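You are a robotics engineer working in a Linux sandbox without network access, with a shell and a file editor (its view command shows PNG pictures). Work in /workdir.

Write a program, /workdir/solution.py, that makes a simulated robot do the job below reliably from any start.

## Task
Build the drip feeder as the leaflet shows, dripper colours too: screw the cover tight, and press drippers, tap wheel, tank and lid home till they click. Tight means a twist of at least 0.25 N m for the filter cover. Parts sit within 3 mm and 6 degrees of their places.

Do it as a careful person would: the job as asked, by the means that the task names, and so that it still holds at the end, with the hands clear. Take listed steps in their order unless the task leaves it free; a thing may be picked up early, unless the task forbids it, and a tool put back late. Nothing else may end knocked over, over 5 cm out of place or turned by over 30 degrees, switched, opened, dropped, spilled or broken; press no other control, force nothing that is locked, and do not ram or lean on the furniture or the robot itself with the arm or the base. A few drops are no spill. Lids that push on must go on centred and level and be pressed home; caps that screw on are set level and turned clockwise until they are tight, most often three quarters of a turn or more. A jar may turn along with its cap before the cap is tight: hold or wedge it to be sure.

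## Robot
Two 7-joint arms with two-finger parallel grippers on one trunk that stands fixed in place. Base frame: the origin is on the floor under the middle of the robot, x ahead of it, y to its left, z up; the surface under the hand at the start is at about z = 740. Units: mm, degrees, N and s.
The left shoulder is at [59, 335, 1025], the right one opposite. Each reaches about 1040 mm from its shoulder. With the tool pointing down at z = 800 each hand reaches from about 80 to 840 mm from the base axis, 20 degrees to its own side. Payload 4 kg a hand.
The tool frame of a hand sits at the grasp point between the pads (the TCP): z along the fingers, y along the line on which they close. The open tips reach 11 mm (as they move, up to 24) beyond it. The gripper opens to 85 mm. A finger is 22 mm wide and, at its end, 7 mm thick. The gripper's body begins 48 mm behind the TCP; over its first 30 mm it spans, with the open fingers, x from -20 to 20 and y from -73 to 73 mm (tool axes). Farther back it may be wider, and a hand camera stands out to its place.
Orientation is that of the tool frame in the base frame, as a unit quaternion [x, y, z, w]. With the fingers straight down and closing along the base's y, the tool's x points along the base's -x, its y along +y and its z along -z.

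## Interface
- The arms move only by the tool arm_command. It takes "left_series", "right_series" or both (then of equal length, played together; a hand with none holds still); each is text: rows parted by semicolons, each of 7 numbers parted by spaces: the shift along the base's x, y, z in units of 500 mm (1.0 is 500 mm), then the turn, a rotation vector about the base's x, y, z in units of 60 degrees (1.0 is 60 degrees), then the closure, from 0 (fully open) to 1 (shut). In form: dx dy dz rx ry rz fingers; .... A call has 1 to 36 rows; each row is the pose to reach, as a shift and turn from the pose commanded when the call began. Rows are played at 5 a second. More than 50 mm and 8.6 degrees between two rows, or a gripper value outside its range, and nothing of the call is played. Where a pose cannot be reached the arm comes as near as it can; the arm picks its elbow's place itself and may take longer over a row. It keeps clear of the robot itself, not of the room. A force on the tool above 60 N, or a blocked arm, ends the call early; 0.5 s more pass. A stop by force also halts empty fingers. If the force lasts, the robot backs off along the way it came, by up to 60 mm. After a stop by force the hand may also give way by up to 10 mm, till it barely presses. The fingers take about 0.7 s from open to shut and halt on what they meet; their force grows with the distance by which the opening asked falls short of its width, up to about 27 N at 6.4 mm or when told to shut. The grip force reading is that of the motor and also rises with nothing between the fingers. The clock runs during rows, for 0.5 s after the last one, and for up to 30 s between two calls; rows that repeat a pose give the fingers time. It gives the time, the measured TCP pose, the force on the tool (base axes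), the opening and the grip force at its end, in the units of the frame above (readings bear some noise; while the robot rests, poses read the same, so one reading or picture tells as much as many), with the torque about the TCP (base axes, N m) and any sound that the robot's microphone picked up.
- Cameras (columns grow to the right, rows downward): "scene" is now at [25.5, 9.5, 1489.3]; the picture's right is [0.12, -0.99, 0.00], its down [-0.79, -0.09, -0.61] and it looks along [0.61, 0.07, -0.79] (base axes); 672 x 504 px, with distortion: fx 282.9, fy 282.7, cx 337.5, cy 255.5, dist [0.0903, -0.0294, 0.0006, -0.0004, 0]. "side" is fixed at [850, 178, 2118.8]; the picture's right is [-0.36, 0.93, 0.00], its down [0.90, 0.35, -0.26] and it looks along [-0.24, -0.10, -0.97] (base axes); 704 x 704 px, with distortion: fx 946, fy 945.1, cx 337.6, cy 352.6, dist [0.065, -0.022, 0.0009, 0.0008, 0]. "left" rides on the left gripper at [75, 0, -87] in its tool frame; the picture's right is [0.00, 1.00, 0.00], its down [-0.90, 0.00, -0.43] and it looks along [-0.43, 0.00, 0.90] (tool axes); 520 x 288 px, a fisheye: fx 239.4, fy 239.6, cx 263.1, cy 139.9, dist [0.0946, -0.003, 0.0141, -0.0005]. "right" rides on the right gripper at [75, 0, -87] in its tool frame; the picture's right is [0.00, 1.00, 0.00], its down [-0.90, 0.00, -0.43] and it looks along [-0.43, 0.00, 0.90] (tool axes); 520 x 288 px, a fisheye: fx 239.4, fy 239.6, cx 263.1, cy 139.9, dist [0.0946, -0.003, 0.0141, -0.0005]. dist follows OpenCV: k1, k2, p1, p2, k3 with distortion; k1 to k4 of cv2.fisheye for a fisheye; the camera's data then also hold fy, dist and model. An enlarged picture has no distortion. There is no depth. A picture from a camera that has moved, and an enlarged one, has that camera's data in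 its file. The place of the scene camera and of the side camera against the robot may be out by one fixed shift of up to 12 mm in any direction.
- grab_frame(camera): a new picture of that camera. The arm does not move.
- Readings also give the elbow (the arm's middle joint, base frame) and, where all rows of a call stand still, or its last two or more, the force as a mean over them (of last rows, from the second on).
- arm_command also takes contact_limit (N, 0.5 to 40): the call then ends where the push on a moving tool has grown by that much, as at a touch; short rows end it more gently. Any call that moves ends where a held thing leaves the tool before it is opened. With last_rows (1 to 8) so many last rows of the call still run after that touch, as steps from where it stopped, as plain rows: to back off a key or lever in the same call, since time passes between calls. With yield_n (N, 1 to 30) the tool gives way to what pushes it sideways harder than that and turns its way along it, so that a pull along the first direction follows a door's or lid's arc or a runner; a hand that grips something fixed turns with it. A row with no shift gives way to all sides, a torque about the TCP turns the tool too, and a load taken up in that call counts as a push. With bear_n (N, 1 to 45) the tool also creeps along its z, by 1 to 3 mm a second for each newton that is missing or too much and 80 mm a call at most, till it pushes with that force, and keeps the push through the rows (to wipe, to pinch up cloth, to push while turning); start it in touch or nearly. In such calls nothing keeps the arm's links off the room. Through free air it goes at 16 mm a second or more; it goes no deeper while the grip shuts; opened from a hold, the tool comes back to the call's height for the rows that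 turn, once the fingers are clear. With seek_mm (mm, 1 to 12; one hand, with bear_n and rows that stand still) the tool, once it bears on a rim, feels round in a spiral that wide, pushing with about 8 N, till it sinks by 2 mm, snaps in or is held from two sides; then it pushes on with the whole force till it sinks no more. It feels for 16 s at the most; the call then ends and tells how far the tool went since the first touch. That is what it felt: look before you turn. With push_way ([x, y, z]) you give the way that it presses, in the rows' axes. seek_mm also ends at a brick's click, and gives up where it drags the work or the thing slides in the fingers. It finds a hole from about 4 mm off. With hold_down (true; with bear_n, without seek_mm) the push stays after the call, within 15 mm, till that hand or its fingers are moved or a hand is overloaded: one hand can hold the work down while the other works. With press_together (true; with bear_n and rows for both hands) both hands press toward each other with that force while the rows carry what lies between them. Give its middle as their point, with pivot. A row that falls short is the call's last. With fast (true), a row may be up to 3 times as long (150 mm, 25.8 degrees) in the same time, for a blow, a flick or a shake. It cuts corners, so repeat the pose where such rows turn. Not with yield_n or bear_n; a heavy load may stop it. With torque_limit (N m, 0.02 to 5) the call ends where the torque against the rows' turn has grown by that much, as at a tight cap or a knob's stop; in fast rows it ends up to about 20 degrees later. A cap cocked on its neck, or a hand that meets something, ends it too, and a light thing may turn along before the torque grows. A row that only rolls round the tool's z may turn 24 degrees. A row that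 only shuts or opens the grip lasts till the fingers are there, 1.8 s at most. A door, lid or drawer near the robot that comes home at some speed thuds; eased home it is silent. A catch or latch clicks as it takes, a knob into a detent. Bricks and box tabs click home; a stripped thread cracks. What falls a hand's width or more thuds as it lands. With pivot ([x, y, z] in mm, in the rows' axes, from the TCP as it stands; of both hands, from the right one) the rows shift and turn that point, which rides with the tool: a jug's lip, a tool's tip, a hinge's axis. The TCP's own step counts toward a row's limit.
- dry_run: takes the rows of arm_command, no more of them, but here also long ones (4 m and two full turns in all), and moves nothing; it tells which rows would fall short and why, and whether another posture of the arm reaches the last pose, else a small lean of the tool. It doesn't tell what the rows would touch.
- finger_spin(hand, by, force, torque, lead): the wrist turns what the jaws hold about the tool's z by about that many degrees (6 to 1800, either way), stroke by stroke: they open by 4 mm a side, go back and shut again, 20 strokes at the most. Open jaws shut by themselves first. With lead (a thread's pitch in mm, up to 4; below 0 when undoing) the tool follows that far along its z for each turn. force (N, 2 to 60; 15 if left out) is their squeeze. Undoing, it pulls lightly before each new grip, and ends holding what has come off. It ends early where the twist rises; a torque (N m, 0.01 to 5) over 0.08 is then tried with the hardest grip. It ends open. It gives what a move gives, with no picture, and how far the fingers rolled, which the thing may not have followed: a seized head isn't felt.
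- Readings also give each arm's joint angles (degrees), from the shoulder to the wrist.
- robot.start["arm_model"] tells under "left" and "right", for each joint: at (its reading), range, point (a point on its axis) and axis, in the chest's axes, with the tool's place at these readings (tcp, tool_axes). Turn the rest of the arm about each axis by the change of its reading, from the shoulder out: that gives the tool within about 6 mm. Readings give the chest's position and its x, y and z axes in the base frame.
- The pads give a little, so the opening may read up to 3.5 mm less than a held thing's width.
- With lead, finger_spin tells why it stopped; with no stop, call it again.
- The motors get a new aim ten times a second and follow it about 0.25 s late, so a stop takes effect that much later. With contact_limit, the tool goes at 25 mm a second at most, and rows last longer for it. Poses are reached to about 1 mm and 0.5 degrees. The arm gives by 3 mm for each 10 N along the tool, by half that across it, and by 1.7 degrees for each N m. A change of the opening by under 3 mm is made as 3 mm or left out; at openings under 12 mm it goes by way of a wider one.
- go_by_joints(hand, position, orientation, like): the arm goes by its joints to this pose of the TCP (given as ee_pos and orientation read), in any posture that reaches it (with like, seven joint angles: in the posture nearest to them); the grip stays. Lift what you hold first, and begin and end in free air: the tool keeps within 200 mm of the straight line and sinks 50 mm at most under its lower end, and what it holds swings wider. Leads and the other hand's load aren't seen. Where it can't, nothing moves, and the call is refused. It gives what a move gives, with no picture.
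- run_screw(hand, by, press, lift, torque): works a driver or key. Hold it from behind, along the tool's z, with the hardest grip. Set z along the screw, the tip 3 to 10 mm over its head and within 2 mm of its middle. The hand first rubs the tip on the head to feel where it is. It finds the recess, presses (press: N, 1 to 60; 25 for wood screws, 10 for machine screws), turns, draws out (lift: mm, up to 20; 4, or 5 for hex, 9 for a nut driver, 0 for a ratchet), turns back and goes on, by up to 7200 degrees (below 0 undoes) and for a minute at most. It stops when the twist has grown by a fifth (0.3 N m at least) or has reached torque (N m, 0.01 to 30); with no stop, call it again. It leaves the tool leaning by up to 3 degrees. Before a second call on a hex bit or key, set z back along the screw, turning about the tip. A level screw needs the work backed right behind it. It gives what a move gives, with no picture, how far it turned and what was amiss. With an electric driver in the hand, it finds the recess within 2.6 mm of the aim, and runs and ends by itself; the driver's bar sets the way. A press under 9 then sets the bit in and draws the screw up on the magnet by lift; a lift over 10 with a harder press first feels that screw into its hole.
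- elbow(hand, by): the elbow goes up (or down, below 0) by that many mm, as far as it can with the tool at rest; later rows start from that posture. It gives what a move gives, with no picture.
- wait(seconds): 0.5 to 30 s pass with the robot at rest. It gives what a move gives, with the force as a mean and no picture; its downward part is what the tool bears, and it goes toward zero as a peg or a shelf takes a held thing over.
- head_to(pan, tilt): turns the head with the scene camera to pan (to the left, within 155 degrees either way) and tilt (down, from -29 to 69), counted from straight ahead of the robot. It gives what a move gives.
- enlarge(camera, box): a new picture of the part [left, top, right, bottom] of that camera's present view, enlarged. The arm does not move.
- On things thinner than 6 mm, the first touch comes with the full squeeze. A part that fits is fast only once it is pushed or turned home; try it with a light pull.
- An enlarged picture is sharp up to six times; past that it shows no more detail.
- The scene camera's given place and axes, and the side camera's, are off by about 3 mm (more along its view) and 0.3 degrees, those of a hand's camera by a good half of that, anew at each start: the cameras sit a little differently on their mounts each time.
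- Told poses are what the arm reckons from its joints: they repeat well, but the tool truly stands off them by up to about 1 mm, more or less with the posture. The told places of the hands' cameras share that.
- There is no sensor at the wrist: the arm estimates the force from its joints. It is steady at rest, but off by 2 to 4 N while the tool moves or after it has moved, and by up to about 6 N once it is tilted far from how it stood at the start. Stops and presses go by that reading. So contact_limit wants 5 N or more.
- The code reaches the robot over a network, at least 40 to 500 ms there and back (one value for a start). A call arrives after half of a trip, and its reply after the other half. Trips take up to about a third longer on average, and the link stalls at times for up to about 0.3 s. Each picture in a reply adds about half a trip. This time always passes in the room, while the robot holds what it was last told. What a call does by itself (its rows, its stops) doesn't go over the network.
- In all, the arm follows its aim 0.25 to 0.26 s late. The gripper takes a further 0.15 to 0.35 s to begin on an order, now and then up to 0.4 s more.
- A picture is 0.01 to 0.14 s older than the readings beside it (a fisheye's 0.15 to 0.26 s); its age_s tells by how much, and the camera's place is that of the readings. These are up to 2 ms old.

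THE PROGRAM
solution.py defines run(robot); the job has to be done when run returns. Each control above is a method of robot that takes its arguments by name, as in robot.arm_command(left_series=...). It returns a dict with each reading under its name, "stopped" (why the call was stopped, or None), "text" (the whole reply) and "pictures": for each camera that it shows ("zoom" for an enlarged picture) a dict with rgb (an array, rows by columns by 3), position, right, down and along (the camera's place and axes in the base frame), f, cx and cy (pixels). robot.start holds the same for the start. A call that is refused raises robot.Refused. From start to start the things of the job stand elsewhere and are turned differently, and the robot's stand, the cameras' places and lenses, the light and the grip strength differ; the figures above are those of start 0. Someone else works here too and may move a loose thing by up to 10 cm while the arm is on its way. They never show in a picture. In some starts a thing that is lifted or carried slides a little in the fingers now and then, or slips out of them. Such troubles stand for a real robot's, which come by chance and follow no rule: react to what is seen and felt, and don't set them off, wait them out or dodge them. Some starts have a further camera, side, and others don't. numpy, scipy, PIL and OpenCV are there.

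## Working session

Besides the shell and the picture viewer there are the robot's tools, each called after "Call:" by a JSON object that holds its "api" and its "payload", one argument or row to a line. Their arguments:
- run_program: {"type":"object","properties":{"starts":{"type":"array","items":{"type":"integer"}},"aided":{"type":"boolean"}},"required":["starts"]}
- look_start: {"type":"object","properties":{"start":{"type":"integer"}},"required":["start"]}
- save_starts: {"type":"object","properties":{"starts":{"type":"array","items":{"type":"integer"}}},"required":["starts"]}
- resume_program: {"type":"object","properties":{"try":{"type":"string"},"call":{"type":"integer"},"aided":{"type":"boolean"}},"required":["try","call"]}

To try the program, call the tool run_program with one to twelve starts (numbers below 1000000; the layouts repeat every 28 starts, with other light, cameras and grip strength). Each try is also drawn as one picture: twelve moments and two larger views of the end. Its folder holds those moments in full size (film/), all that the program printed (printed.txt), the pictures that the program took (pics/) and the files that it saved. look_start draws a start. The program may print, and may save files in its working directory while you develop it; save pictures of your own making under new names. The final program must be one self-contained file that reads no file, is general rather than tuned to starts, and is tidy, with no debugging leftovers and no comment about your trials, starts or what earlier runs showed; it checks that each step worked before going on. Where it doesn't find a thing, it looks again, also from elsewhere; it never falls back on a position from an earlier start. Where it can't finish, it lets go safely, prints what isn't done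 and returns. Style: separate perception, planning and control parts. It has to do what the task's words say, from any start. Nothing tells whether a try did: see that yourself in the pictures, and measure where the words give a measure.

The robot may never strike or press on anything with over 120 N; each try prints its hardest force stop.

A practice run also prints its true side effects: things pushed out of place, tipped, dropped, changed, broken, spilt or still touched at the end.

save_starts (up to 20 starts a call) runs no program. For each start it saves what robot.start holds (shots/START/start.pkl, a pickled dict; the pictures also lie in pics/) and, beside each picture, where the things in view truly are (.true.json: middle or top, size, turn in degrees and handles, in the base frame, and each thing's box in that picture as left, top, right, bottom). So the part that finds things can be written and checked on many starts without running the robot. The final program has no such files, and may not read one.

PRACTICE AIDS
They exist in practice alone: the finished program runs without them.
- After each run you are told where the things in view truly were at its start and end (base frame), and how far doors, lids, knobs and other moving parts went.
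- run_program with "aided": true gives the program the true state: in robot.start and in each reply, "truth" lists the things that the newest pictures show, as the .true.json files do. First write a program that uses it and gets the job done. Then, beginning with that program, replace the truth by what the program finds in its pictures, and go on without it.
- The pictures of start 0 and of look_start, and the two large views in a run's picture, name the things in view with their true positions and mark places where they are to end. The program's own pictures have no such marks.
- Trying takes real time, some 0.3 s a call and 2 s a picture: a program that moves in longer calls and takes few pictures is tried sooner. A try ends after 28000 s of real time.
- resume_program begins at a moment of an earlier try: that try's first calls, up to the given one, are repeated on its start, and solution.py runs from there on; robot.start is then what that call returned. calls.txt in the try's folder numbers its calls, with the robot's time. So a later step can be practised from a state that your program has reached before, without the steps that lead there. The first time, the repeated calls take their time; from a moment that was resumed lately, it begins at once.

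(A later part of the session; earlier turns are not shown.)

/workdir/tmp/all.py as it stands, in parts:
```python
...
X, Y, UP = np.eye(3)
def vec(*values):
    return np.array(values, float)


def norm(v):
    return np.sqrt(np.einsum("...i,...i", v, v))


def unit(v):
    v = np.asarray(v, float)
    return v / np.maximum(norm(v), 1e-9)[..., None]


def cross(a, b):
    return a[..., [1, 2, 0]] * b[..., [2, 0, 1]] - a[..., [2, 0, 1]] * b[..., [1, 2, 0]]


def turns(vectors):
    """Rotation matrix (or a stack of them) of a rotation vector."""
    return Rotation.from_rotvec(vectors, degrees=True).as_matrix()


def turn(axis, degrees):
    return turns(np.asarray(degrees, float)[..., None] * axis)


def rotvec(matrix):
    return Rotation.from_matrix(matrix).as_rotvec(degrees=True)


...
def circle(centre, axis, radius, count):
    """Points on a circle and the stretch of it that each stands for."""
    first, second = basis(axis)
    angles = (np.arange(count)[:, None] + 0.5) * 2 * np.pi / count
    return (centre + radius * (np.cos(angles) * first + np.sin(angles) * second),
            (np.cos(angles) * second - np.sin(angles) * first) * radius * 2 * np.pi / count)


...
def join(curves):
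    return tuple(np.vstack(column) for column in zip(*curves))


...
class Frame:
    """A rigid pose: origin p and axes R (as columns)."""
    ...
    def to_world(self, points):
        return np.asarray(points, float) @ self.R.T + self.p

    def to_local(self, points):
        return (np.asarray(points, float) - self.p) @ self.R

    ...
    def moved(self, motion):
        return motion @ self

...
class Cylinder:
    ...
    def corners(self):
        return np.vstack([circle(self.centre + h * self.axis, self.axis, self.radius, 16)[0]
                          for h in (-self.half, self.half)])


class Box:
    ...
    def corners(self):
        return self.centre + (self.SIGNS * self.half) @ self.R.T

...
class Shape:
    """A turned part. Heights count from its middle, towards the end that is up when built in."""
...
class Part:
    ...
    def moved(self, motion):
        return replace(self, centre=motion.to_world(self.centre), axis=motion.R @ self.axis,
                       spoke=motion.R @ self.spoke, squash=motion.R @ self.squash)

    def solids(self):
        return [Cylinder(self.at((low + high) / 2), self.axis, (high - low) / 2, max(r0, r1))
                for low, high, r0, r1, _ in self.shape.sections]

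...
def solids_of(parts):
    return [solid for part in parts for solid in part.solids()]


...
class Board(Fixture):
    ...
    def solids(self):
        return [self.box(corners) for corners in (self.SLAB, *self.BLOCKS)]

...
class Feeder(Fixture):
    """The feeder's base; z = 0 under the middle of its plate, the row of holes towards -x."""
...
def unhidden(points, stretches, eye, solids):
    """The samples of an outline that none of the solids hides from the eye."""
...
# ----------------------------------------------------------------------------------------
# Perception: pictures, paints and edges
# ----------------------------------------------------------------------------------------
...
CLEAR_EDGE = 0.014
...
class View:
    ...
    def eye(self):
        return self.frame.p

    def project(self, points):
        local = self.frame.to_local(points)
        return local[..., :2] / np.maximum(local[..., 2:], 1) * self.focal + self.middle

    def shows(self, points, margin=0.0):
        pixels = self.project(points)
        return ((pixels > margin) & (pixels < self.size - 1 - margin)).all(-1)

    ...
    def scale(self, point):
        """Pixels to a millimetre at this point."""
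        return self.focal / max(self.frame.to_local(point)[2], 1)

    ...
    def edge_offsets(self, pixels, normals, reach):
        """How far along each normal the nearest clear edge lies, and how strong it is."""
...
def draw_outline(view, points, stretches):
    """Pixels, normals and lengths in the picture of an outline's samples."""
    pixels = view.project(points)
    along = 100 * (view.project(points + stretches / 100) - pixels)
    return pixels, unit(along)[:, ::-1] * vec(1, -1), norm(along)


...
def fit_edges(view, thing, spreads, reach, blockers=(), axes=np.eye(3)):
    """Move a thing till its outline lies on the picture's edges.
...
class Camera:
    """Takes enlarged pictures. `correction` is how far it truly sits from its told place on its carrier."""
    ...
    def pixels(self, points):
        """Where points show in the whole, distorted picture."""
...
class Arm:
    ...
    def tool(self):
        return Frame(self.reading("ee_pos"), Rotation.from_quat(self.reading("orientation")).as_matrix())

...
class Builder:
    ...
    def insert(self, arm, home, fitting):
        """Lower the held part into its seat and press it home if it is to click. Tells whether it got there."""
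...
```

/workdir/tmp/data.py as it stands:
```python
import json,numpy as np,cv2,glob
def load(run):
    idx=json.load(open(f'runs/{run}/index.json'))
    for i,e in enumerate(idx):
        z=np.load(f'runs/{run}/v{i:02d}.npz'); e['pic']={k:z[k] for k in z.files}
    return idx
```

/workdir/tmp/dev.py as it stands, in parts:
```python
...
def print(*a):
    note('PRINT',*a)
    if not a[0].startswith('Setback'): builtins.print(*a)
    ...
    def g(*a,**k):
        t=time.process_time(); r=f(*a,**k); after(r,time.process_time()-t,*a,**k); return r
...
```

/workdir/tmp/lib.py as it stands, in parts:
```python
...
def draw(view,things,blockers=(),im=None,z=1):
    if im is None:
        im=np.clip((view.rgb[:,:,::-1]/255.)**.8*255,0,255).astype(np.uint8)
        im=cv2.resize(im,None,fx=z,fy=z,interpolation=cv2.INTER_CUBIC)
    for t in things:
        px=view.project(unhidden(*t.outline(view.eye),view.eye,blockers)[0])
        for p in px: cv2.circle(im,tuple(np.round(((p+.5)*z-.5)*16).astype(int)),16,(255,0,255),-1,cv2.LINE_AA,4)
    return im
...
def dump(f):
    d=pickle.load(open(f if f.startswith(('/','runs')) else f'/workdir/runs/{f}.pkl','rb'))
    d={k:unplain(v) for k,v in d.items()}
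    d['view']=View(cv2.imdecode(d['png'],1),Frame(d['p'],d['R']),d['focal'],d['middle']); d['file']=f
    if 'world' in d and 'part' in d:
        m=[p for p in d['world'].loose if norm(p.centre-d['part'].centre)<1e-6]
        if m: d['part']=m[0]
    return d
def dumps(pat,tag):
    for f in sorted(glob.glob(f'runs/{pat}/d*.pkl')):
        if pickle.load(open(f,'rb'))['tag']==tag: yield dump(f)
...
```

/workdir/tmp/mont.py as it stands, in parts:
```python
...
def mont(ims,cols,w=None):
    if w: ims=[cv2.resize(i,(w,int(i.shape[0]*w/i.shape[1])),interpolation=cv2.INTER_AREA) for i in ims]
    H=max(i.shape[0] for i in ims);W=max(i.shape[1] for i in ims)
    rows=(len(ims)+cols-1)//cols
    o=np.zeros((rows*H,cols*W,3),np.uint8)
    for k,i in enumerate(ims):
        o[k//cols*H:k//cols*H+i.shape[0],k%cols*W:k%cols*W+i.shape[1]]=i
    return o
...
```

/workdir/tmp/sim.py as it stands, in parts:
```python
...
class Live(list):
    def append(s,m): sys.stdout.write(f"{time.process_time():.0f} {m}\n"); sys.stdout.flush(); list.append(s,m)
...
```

Call:
{"api": "run_program", "payload": {
  "starts": [21],
  "aided": true
}}

```text
start 21: the program crashed; ended at 36 s after 25 calls; force stops 0; side effects: none; picture: runs/015_start21/film.png
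truly, at the start (base frame, mm): filter screen middle [472.0, 320.0, 754.0], turned 88.0 degrees; orange seal middle [776.0, -71.0, 753.0], turned 27.0 degrees; filter cover middle [581.0, 387.0, 764.0], turned 109.0 degrees; feed tank middle [604.0, 283.0, 777.0], turned 90.0 degrees; tank lid middle [756.0, 230.0, 763.0], turned 90.0 degrees; tap wheel middle [670.0, -308.0, 757.0], turned 179.0 degrees; red dripper middle [613.0, -326.0, 760.0], turned -66.0 degrees; green dripper middle [587.0, -215.0, 760.0], turned -30.0 degrees; blue dripper middle [562.0, -143.0, 760.0], turned 70.0 degrees; red dripper middle [594.0, -384.0, 750.0], turned 146.0 degrees; blue dripper middle [569.0, -346.0, 750.0], turned -58.0 degrees; green dripper middle [490.0, -73.0, 750.0], turned 69.0 degrees; straining cloth middle [620.0, -501.0, 760.0], its own corners [[586.0, -445.0, 741.0], [571.0, -545.0, 741.0], [642.0, -580.0, 741.0], [678.0, -405.0, 741.0]], 29% lying open; feeder base middle [607.0, 10.0, 780.0], turned -90.0 degrees; plywood board middle [640.0, 10.0, 755.0], turned -90.0 degrees
truly, at the end (base frame, mm): filter screen middle [472.0, 320.0, 754.0], turned 88.0 degrees; orange seal middle [776.0, -71.0, 753.0], turned 27.0 degrees; filter cover middle [581.0, 387.0, 764.0], turned 109.0 degrees; feed tank middle [604.0, 283.0, 777.0], turned 90.0 degrees; tank lid middle [756.0, 230.0, 763.0], turned 90.0 degrees; tap wheel middle [670.0, -308.0, 757.0], turned 179.0 degrees; red dripper middle [613.0, -326.0, 760.0], turned -66.0 degrees; green dripper middle [587.0, -215.0, 760.0], turned -30.0 degrees; blue dripper middle [562.0, -143.0, 760.0], turned 70.0 degrees; red dripper middle [594.0, -384.0, 750.0], turned 146.0 degrees; blue dripper middle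 [569.0, -346.0, 750.0], turned -58.0 degrees; green dripper middle [490.0, -73.0, 750.0], turned 69.0 degrees; feeder base middle [607.0, 10.0, 780.0], turned -90.0 degrees; plywood board middle [640.0, 10.0, 755.0], turned -90.0 degrees; drip feeder leaflet middle [907.0, -6.0, 873.0], turned -90.0 degrees; straining cloth middle [620.0, -501.0, 760.0], its own corners [[586.0, -445.0, 741.0], [571.0, -545.0, 741.0], [642.0, -580.0, 741.0], [678.0, -405.0, 741.0]], 29% lying open
Traceback (most recent call last):
  File "solution.py", line 2275, in run
    cell.travel(arm,Frame(vec(500,-100,950),tool_axes(yaw,lean)))
    ~~~~~~~~~~~^^^^^^^^^^^^^^^^^^^^^^^^^^^^^^^^^^^^^^^^^^^^^^^^^^
  File "solution.py", line 1799, in travel
    raise Trouble(f"the {arm.name} hand finds no clear way")
<run_path>.Trouble: the right hand finds no clear way
```

```bash
cd /workdir; grep -v "^  " runs/015_start21/log.txt | cut -c1-140; cat tmp/sim0.txt
```

```text
posture [ -7.2  47.3 -68.   83.   43.8  79.  117.6]
[0. 0. 0.] {} err [-0.1 -0.2  0.1] rot [0.0, 0.0, 0.0] F [-0.1 -0.3 -1.1]
[  0.   0. -15.] {} err [-0.4  0.   0.6] rot [0.0, 0.0, 0.0] F [ 0.9 -0.7  0.5]
[  0.   0. -15.] {} err [0.  0.1 0.5] rot [0.0, 0.0, 0.0] F [ 0.4 -1.4 -0.4]
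[0. 0. 0.] {} err [0.  0.2 0.5] rot [0.0, 0.0, 0.0] F [ 0.6 -1.4 -0.2]
[0. 0. 0.] {} err [0.  0.2 0.5] rot [0.0, 0.0, 0.0] F [ 0.6 -1.6 -0.4]
[ 0.  0. -3.] {} err [-0.1  0.2  0.2] rot [0.0, 0.0, 0.0] F [-0.8 -1.   1.2]
[ 0.  0. -3.] {} err [0.  0.4 0.7] rot [0.0, 0.0, 0.0] F [-0.1 -0.3  0.7]
[1. 0. 0.] {} err [-1.   0.4  0.8] rot [0.0, 0.0, 0.0] F [-0.2 -0.3  0.6]
[1. 0. 0.] {} err [-0.3  0.6  0. ] rot [0.0, 0.0, 0.0] F [-1.1  0.6  1.1]
[1. 0. 0.] {} err [-0.2  0.6 -0.1] rot [0.0, 0.0, 0.0] F [-0.9  0.5 -0.6]
[-1.  0.  0.] {} err [-0.3  0.5  0. ] rot [0.0, 0.0, 0.0] F [-0.2  0.  -1.8]
[-1.  0.  0.] {} err [-0.3  0.3  0.1] rot [0.0, 0.0, 0.0] F [-0.1 -0.3 -1.6]
[-1.  0.  0.] {} err [-0.3  0.4  0.3] rot [0.0, 0.0, 0.0] F [ 0.6 -0.6 -2.1]
[0.  0.5 0. ] {} err [-0.3 -0.1  0.2] rot [0.0, 0.0, 0.0] F [ 0.4 -0.5 -2.1]
[0.  0.5 0. ] {} err [-0.3  0.4 -0.2] rot [0.0, 0.0, 0.0] F [ 0.2 -0.3 -2.2]
[ 0.  0. 36.] {} err [-0.4  0.6  0.7] rot [0.0, 0.0, 0.0] F [-0.8 -1.7 -3.1]
[  0.   0. -15.] {} err [-0.6  0.6  0.3] rot [0.0, 0.0, 0.0] F [ 0.4  1.3 -1.2]
[  0.   0. -15.] {} err [-0.4  0.3  0.6] rot [0.0, 0.0, 0.0] F [ 1.2 -0.1  0.6]
[  0.   0. -10.] {'contact_limit': 6} err [-0.5  0.2  0.5] rot [0.0, 0.0, 0.0] F [-0.7 -0.8  0.7]
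[  0.   0. -10.] {'contact_limit': 6} err [0.1 0.6 0.1] rot [0.0, 0.0, 0.0] F [ 0.3  0.9 -0.4]
[ 0.  0. -4.] {'contact_limit': 6} err [0.  0.2 0.5] rot [0.0, 0.0, 0.0] F [-0.7  0.4  0.1]
 0 64s rows 1323 green R5 red drR5 green R7 blue d~R1 blue dR5 red dr~R2 red drL5 blue d~R4 blue dR6 tap whR2 filterL3 (via) orangeL2 filterL1 feed tL3 tank lL2
 1 41s rows 1240 red drR5 red drR6 green R5 green L6 blue dL6 blue d~R2 blue dL5 tap whR1 filterL3 orangeL2 filterL0 feed tL2 (via) tank lR2
 2 62s rows 1346 blue dR5 green R6 red drR6 red dr~R2 red drR5 blue d~L3 blue dL5 green ~R6 green R6 tap whR2 filterR3 orangeL2 filterL1 feed tL2 (via) (via) tank lL2 (via)
 3 46s rows 1285 green L5 blue dL5 red drR6 blue dL6 (via) (via) green ~L3 green R5 red dr~R4 red drR6 tap whR3 filterR3 orangeL2 filterL1 feed tL2 tank lL2
```

```bash
cd /workdir; export OMP_NUM_THREADS=1 OPENBLAS_NUM_THREADS=1; cat tmp/t15.py; grep -n "mate" runs/014_start0/log.txt | cut -c1-100; python3 - <<'E'
import sys; sys.path.insert(0,'tmp')
from lib import *
d=dump('014_start0/d044'); print(d['tag'],d['view'].size); print([t for t in d['truth']][:12])
E
```

```text
from lib import *
ims=[]
for f in sys.argv[1:]:
    d=dump(f); g,p,v=d['gripper'],d['part'],d['view']
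    r=fit_held(v,g,p); r=replace(r,squash=g.tool.R[:,1]*(1-g.opening/32)) if r.shape is SEAL else r; c=v.project(r.centre); z=700/(2.1*r.shape.size*v.scale(r.centre))
    M=np.array([[z,0,350-z*c[0]],[0,z,350-z*c[1]]])
    im=cv2.warpAffine(np.clip((v.rgb[:,:,::-1]/255.)**.6*255,0,255).astype(np.uint8),M,(700,700),flags=cv2.INTER_CUBIC)
    for q in v.project(unhidden(*r.outline(v.eye),v.eye,g.solids())[0]): cv2.circle(im,tuple(np.round((M@np.r_[q,1])*16).astype(int)),20,(255,0,255),-1,cv2.LINE_AA,4)
    ims.append(im)
cv2.imwrite('tmp/m1.png',mont(ims,3,620))
24: d3 mate feeder [2.3 0.7 0.1] hit 383 sup 0.64
27: d5 mate feeder [2.1 0.9 0.2] hit 404 sup 0.67
44: d8 mate feeder [1.4 0.5 0.3] hit 313 sup 0.67
47: d10 mate feeder [1.2 0.4 0.4] hit 319 sup 0.65
79: d15 mate feeder [ 2.1 -2.4 -0.3] hit 276 sup 0.84
82: d17 mate feeder [ 2.  -2.3 -0.2] hit 294 sup 0.82
113: d22 mate feeder [ 1.5  1.2 -0.3] hit 346 sup 0.64
116: d24 mate feeder [0.6 1.  0.1] hit 283 sup 0.56
148: d29 mate feeder [1.6 0.8 0.2] hit 200 sup 0.75
151: d31 mate feeder [-0.2  0.1 -0.1] hit 150 sup 0.47
154: d33 mate feeder [ 0.1 -0.1  0.1] hit 158 sup 0.53
185: d38 mate feeder [1.7 1.  0.9] hit 267 sup 0.76
188: d40 mate feeder [1.9 0.8 0.8] hit 298 sup 0.72
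205: d43 mate feeder [ 0.4  0.3 -0.3] hit 453 sup 0.75
208: d45 mate feeder [1.1 0.7 0.3] hit 376 sup 0.61
226: d48 mate feeder [-0.8  0.4 -0.1] hit 249 sup 0.48
229: d50 mate feeder [-0.8  0.2 -0.1] hit 247 sup 0.48
235: d51 mate feeder [-0.7  0.2 -0.2] hit 293 sup 0.52
247: d55 mate filter screen [-1.6 -0.1 -0.1] hit 173 sup 0.6
250: d57 mate filter screen [-1.6 -0.   0.1] hit 143 sup 0.57
256: d58 mate feeder [-1.3 -1.2 -0.7] hit 264 sup 0.69
268: d62 mate feeder None hit 86 sup 0.38
269: d63 mate feeder [ 0.1 -0.8 -0.4] hit 592 sup 0.61
272: d65 mate feeder None hit 0 sup 0.0
273: d66 mate feeder [ 0.4 -1.1  0. ] hit 560 sup 0.71
279: d67 mate feeder [ 0.6 -1.3 -0.1] hit 141 sup 0.68
282: d69 mate feeder [-0.2 -1.  -0.1] hit 72 sup 0.43
290: d70 mate feeder [ 0.5 -0.6 -0.1] hit 131 sup 0.62
302: d74 mate filter cover [ 0.5 -1.4 -0. ] hit 89 sup 0.67
305: d76 mate filter cover [ 0.5 -0.9 -0. ] hit 102 sup 0.71
322: d79 mate feed tank [-0.4 -0.3 -0.3] hit 544 sup 0.56
325: d81 mate feed tank [-0.5 -0.5 -0.4] hit 538 sup 0.65
held [520. 520.]
[{'name': 'filter screen', 'centre': [505.0, 245.0, 776.0], 'size': [30.0, 30.0, 52.0], 'yaw': -90.0, 'tilt': 0, 'foot_top_z': [750.0, 802.0]}, {'name': 'orange seal', 'centre': [663.0, 154.0, 756.0], 'size': [32.0, 32.0, 13.0], 'yaw': -94.0, 'tilt': 0, 'foot_top_z': [750.0, 763.0]}, {'name': 'filter cover', 'centre': [551.0, 433.0, 764.0], 'size': [59.0, 59.0, 49.0], 'yaw': -61.0, 'tilt': 0, 'foot_top_z': [740.0, 789.0]}, {'name': 'feed tank', 'centre': [756.0, 373.0, 767.0], 'size': [54.0, 54.0, 119.0], 'yaw': 77.0, 'tilt': 90, 'foot_top_z': [740.0, 794.0]}, {'name': 'tank lid', 'centre': [671.0, 247.0, 763.0], 'size': [60.0, 60.0, 26.0], 'yaw': 83.0, 'tilt': 0, 'foot_top_z': [750.0, 776.0]}, {'name': 'tap wheel', 'centre': [593.0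, 0.0, 816.0], 'size': [32.0, 32.0, 14.0], 'yaw': -11.0, 'tilt': 1, 'foot_top_z': [809.0, 823.0]}, {'name': 'red dripper', 'centre': [518.0, 160.0, 794.0], 'size': [21.0, 21.0, 39.0], 'yaw': -83.0, 'tilt': 0, 'foot_top_z': [774.0, 813.0]}, {'name': 'green dripper', 'centre': [518.0, 120.0, 794.0], 'size': [21.0, 21.0, 39.0], 'yaw': 159.0, 'tilt': 0, 'foot_top_z': [774.0, 813.0]}, {'name': 'blue dripper', 'centre': [518.0, 0.0, 794.0], 'size': [21.0, 21.0, 39.0], 'yaw': 165.0, 'tilt': 0, 'foot_top_z': [774.0, 813.0]}, {'name': 'red dripper', 'centre': [518.0, 40.0, 794.0], 'size': [21.0, 21.0, 39.0], 'yaw': -74.0, 'tilt': 0, 'foot_top_z': [774.0, 813.0]}, {'name': 'blue dripper', 'centre': [518.0, 80.0, 794.0], 'size': [21.0, 21.0, 39.0], 'yaw': -105.0, 'tilt': 0, 'foot_top_z': [774.0, 813.0]}, {'name': 'green dripper', 'centre': [518.0, -40.0, 794.0], 'size': [21.0, 21.0, 39.0], 'yaw': -39.0, 'tilt': 0, 'foot_top_z': [774.0, 813.0]}]
```

```bash
cd /workdir; export OMP_NUM_THREADS=1 OPENBLAS_NUM_THREADS=1; cat > tmp/t17.py <<'E'
from lib import *
BOWL=Shape("bowl",((-26,26,26,26,None),),((-20,26,21.5),),((26,26),(26,21.5)))
POST=Shape("post",((-21,9,11,11,None),(9,21,4,4,None)),(),((9,11),(21,3.5)))
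def pipe(h): return Shape("pipe",((-h,h,6,6,None),),(),())
def rounds(f):
    L=[Part(BOWL,'white',vec(35,45,34),UP),Part(POST,'black',vec(35,-60,29),UP),Part(pipe(30),'white',vec(35,-19,21),Y),Part(pipe(24.5),'white',vec(-.5,-60,21),X)]
    return [p.moved(f.frame) for p in L]
ims=[]
for f in sys.argv[1:]:
    d=dump(f); v=d['view']; w=d['world']; bl=d['gripper'].solids()+solids_of(w.built)
    F=max((fit_edges(v,w.feeder.moved(Frame(vec(a,b,0),np.eye(3))),(3,3,1,0,0,1),2.5*v.scale(w.feeder.centre),bl) for a in(-3,0,3) for b in(-3,0,3)),key=lambda f:f.hit).thing
    print(f,F.centre-w.feeder.centre)
    im=draw(v,[F],bl,z=1.5); ims.append(draw(v,rounds(F),bl,im=im,z=1.5))
cv2.imwrite('tmp/m1.png',mont(ims,2,780))
E
python3 tmp/t17.py 014_start0/d048 014_start0/d043 014_start0/d063 014_start21/d042
```

```text
014_start0/d048 [-0.61  0.44 -0.49]
014_start0/d043 [ 0.36  0.11 -0.54]
014_start0/d063 [-0.27 -0.14 -1.52]
014_start21/d042 [-3.97  1.49  1.14]
```

View /workdir/tmp/m1.png

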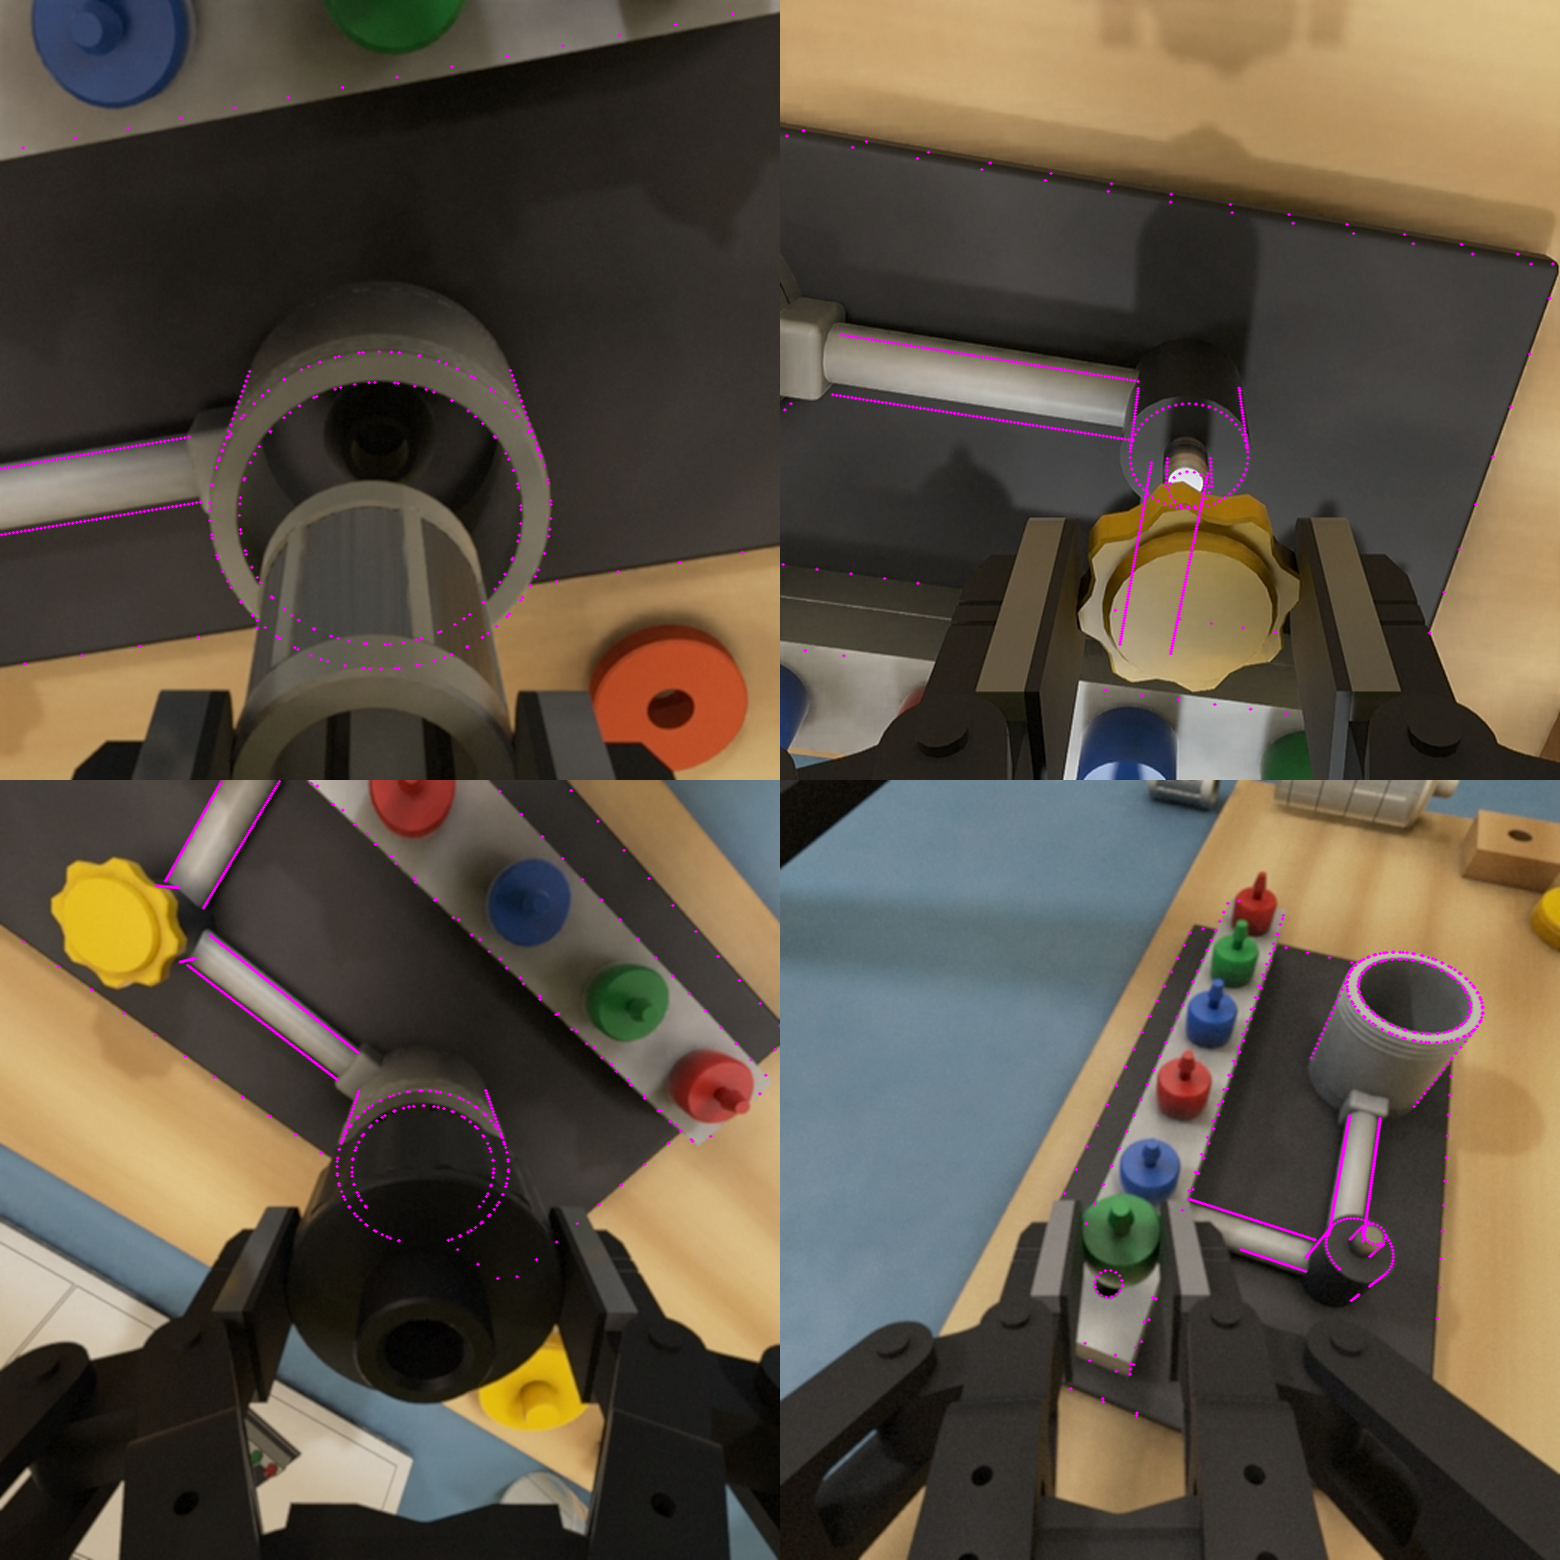

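```bash
cd /workdir; export OMP_NUM_THREADS=1 OPENBLAS_NUM_THREADS=1; cat > tmp/t18.py <<'E'
from lib import *
P=dict(px0=-75,px1=75,py=130,pz=8,mx0=-55,mx1=-25,my=120,mz=36,hr=4.5,br=26,bi=21.5,bz=60,bl=26,tr=11.5,tz=39,nr=3.3,nz=50,nl=3.8,qz=17,qr=6,q2z=17,q2r=6,bx=35,by=45,sx=35,sy=-60)
K=list(P)
def limbs(a,b,r,eye,n):
    ax=unit(b-a); o=eye-a; o=o-ax*(o@ax); f=r/norm(o); out=[]
    for s in(-1,1):
        w=f*unit(o)+s*np.sqrt(1-f*f)*cross(ax,unit(o)); t=(np.arange(n)[:,None]+.5)/n
        out.append((a+r*w+t*(b-a),np.tile((b-a)/n,(n,1))))
    return out
def curves(p,eye):
    I=Frame(np.zeros(3),np.eye(3)); c=[]
    for lo,hi in(((p['px0'],-p['py'],0),(p['px1'],p['py'],p['pz'])),((p['mx0'],-p['my'],p['pz']),(p['mx1'],p['my'],p['mz']))):
        C=Box(I,lo,hi).corners()
        for a,b in itertools.combinations(range(8),2):
            if a^b in(1,2,4):
                n={1:3,2:30,4:10}[a^b]; t=(np.arange(n)[:,None]+.5)/n; c.append((C[a]+t*(C[b]-C[a]),np.tile((C[b]-C[a])/n,(n,1))))
    for h in Feeder.HOLES: c.append(circle(vec(h[0],h[1],p['mz']),UP,p['hr'],16))
    B=vec(p['bx'],p['by'],0); S=vec(p['sx'],p['sy'],0)
    c+=[circle(B+UP*p['bz'],UP,p['br'],40),circle(B+UP*p['bz'],UP,p['bi'],40),circle(S+UP*p['tz'],UP,p['tr'],24),circle(S+UP*p['nz'],UP,p['nr'],16)]
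    c+=limbs(B+UP*12,B+UP*44,p['bl'],eye,10)+limbs(S+UP*12,S+UP*36,p['tr'],eye,8)+limbs(S+UP*41,S+UP*48,p['nl'],eye,4)
    c+=limbs(vec(p['bx'],-45,p['qz']),vec(p['bx'],8,p['qz']),p['qr'],eye,12)+limbs(vec(-22,p['sy'],p['q2z']),vec(20,p['sy'],p['q2z']),p['q2r'],eye,12)
    return join(c)
D=[d for r in('014_start0','014_start21','014_start24') for d in dumps(r,'mate') if isinstance(d['thing'],Feeder) and len(d['world'].built)<8]
for d in D:
    v,w=d['view'],d['world']; g=d['gripper']
    d['bl']=g.solids()+solids_of(w.built)+[Cylinder(g.tool.to_world((0,0,25)),UP,30 if len(w.built)==7 else 20,17)]
    d['F']=max((fit_edges(v,w.feeder.moved(Frame(vec(a,b,0),np.eye(3))),(3,3,1,0,0,1),2.5*v.scale(w.feeder.centre),d['bl']) for a in(-3,0,3) for b in(-3,0,3)),key=lambda f:f.hit).thing.frame
print(len(D))
for it,span in enumerate((2,2,1.5,1,.8,.6,.6,.6)):
    H=np.eye(len(K))/4; G=np.zeros(len(K)); back=[]
    for d in D:
        v,F=d['view'],d['F']; eye=F.to_local(v.eye); pts,st=curves(P,eye); W=F.to_world(pts)
        own=[Box(F,(P['px0']+.3,-129.5,0),(P['px1']-.3,129.5,7.6)),Box(F,(-54.6,-119.5,0),(-25.4,119.5,35.6)),Cylinder(F.to_world((35,45,30)),UP,29.3,25.3),Cylinder(F.to_world((35,-60,19)),UP,19,11)]
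        ids=np.arange(len(W)); _,keep=unhidden(W,ids,v.eye,d['bl']+own); keep=keep[v.shows(W[keep],4)]
        px,n,l=draw_outline(v,W[keep],st[keep]@F.R.T); sc=v.focal/v.frame.to_local(W[keep])[:,2]
        off,s=v.edge_offsets(px,n,max(span*np.median(sc),2)); off=off/sc
        wt=np.clip(s/CLEAR_EDGE-.4,0,1)/(1+(off/span*2)**2)**2
        J=np.array([((v.project(F.to_world(curves({**P,k:P[k]+.1},eye)[0][keep]))-px)*n).sum(1)/sc*10 for k in K]).T
        M=[Frame(.1*e,np.eye(3)) for e in np.eye(3)]+[Frame(np.zeros(3),turn(e,.1)) for e in np.eye(3)]
        A=np.array([((v.project((F@m).to_world(pts[keep]))-px)*n).sum(1)/sc*10 for m in M]).T
        N=np.linalg.inv((A.T*wt)@A+np.diag([.01,.01,.1,3,3,.1])); C=(A.T*wt)@J; a=(A.T*wt)@off
        H+=(J.T*wt)@J-C.T@N@C; G+=(J.T*wt)@off-C.T@N@a; back.append((N,C,a))
    for k in('mz','bx','by'): H[K.index(k),K.index(k)]+=1e5
    x=np.linalg.solve(H,G)
    for k,e in zip(K,x): P[k]+=e
    for d,(N,C,a) in zip(D,back): s=N@(a-C@x); d['F']=d['F']@Frame(s[:3],turns(s[3:]))
print({k:(round(float(P[k]),2),round(float(s),2)) for k,s in zip(K,.3*np.sqrt(np.diag(np.linalg.inv(H))))})
print(np.array([np.r_[d['F'].p[2],rotvec(d['F'].R)[:2]] for d in D]).std(0),np.array([np.r_[d['F'].p[2],rotvec(d['F'].R)[:2]] for d in D]).mean(0))
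E
python3 tmp/t18.py; cat tmp/sim0.txt | tail -n +5
```

```text
61
{'px0': (-75.55, 0.05), 'px1': (74.46, 0.05), 'py': (130.79, 0.06), 'pz': (9.0, 0.07), 'mx0': (-54.91, 0.03), 'mx1': (-24.5, 0.03), 'my': (120.86, 0.06), 'mz': (36.0, 0.0), 'hr': (4.43, 0.02), 'br': (26.12, 0.02), 'bi': (21.94, 0.02), 'bz': (59.83, 0.05), 'bl': (26.28, 0.02), 'tr': (11.95, 0.02), 'tz': (39.73, 0.06), 'nr': (2.97, 0.03), 'nz': (49.95, 0.07), 'nl': (4.07, 0.04), 'qz': (17.7, 0.06), 'qr': (5.95, 0.01), 'q2z': (17.83, 0.07), 'q2r': (5.93, 0.02), 'bx': (35.0, 0.0), 'by': (45.0, 0.0), 'sx': (34.94, 0.04), 'sy': (-60.61, 0.04)}
[0.98 0.32 0.35] [750.08  -0.03   0.05]
 4 37s rows 1267 green R2 red drR5 blue dR6 (via) red drL6 blue d~R3 blue dR7 green ~R2 green R6 tap whR2 (via) filterL3 orangeL2 filterL1 feed tL3 tank lL2
 5 39s rows 1341 green R5 red drR5 blue dL5 blue dR5 red dr~R3 red drR6 green ~R3 green R5 tap whR1 filterR6 orangeR3 filterR1 feed t~L4 feed tR2 tank lR2 (via)
 6 32s rows 1177 red drL5 blue dR5 red drR6 blue dR7 green ~R1 green R5 (via) green ~R1 green R7 tap whR2 filterL3 orangeL2 filterL0 feed tL3 tank lL2
 7 32s rows 1269 red drL5 green R5 green R6 blue dR6 (via) red dr~L3 (via) red drL4 blue d~R3 blue dR5 tap whR3 filterR3 orangeR3 filterL1 feed tL3 tank lL2
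```

```bash
cd /workdir; export OMP_NUM_THREADS=1 OPENBLAS_NUM_THREADS=1; cat > tmp/t19.py <<'E'
from lib import *
ims=[]
for s in (0,5,10,12,16,24):
    st=pickle.load(open(f'shots/{s}/start.pkl','rb')); pic=st['pictures']['scene']
    cam=Camera(None,'scene',pic,lambda:Frame(np.zeros(3),np.eye(3)))
    x,y=np.meshgrid(np.arange(1300,100,-4.),np.arange(1100,-1100,-4.),indexing='ij')
    px=cam.pixels(np.stack([x,y,0*x+740],-1)).astype(np.float32)
    im=cv2.remap(np.asarray(pic['rgb'])[:,:,::-1].copy(),px[...,0],px[...,1],cv2.INTER_LINEAR)
    for gx in range(200,1300,100): cv2.line(im,(0,(1300-gx)//4),(30,(1300-gx)//4),(0,255,255)); cv2.putText(im,str(gx),(30,(1300-gx)//4+4),0,.35,(0,255,255))
    for gy in range(-1000,1001,200): cv2.line(im,((1100-gy)//4,0),((1100-gy)//4,300),(0,160,160)); cv2.putText(im,str(gy),((1100-gy)//4,10),0,.35,(0,255,255))
    ims.append(im)
cv2.imwrite('tmp/m1.png',np.vstack([np.hstack(ims[i:i+2]) for i in (0,2,4)]))
E
python3 tmp/t19.py
```

```text
(no output)
```

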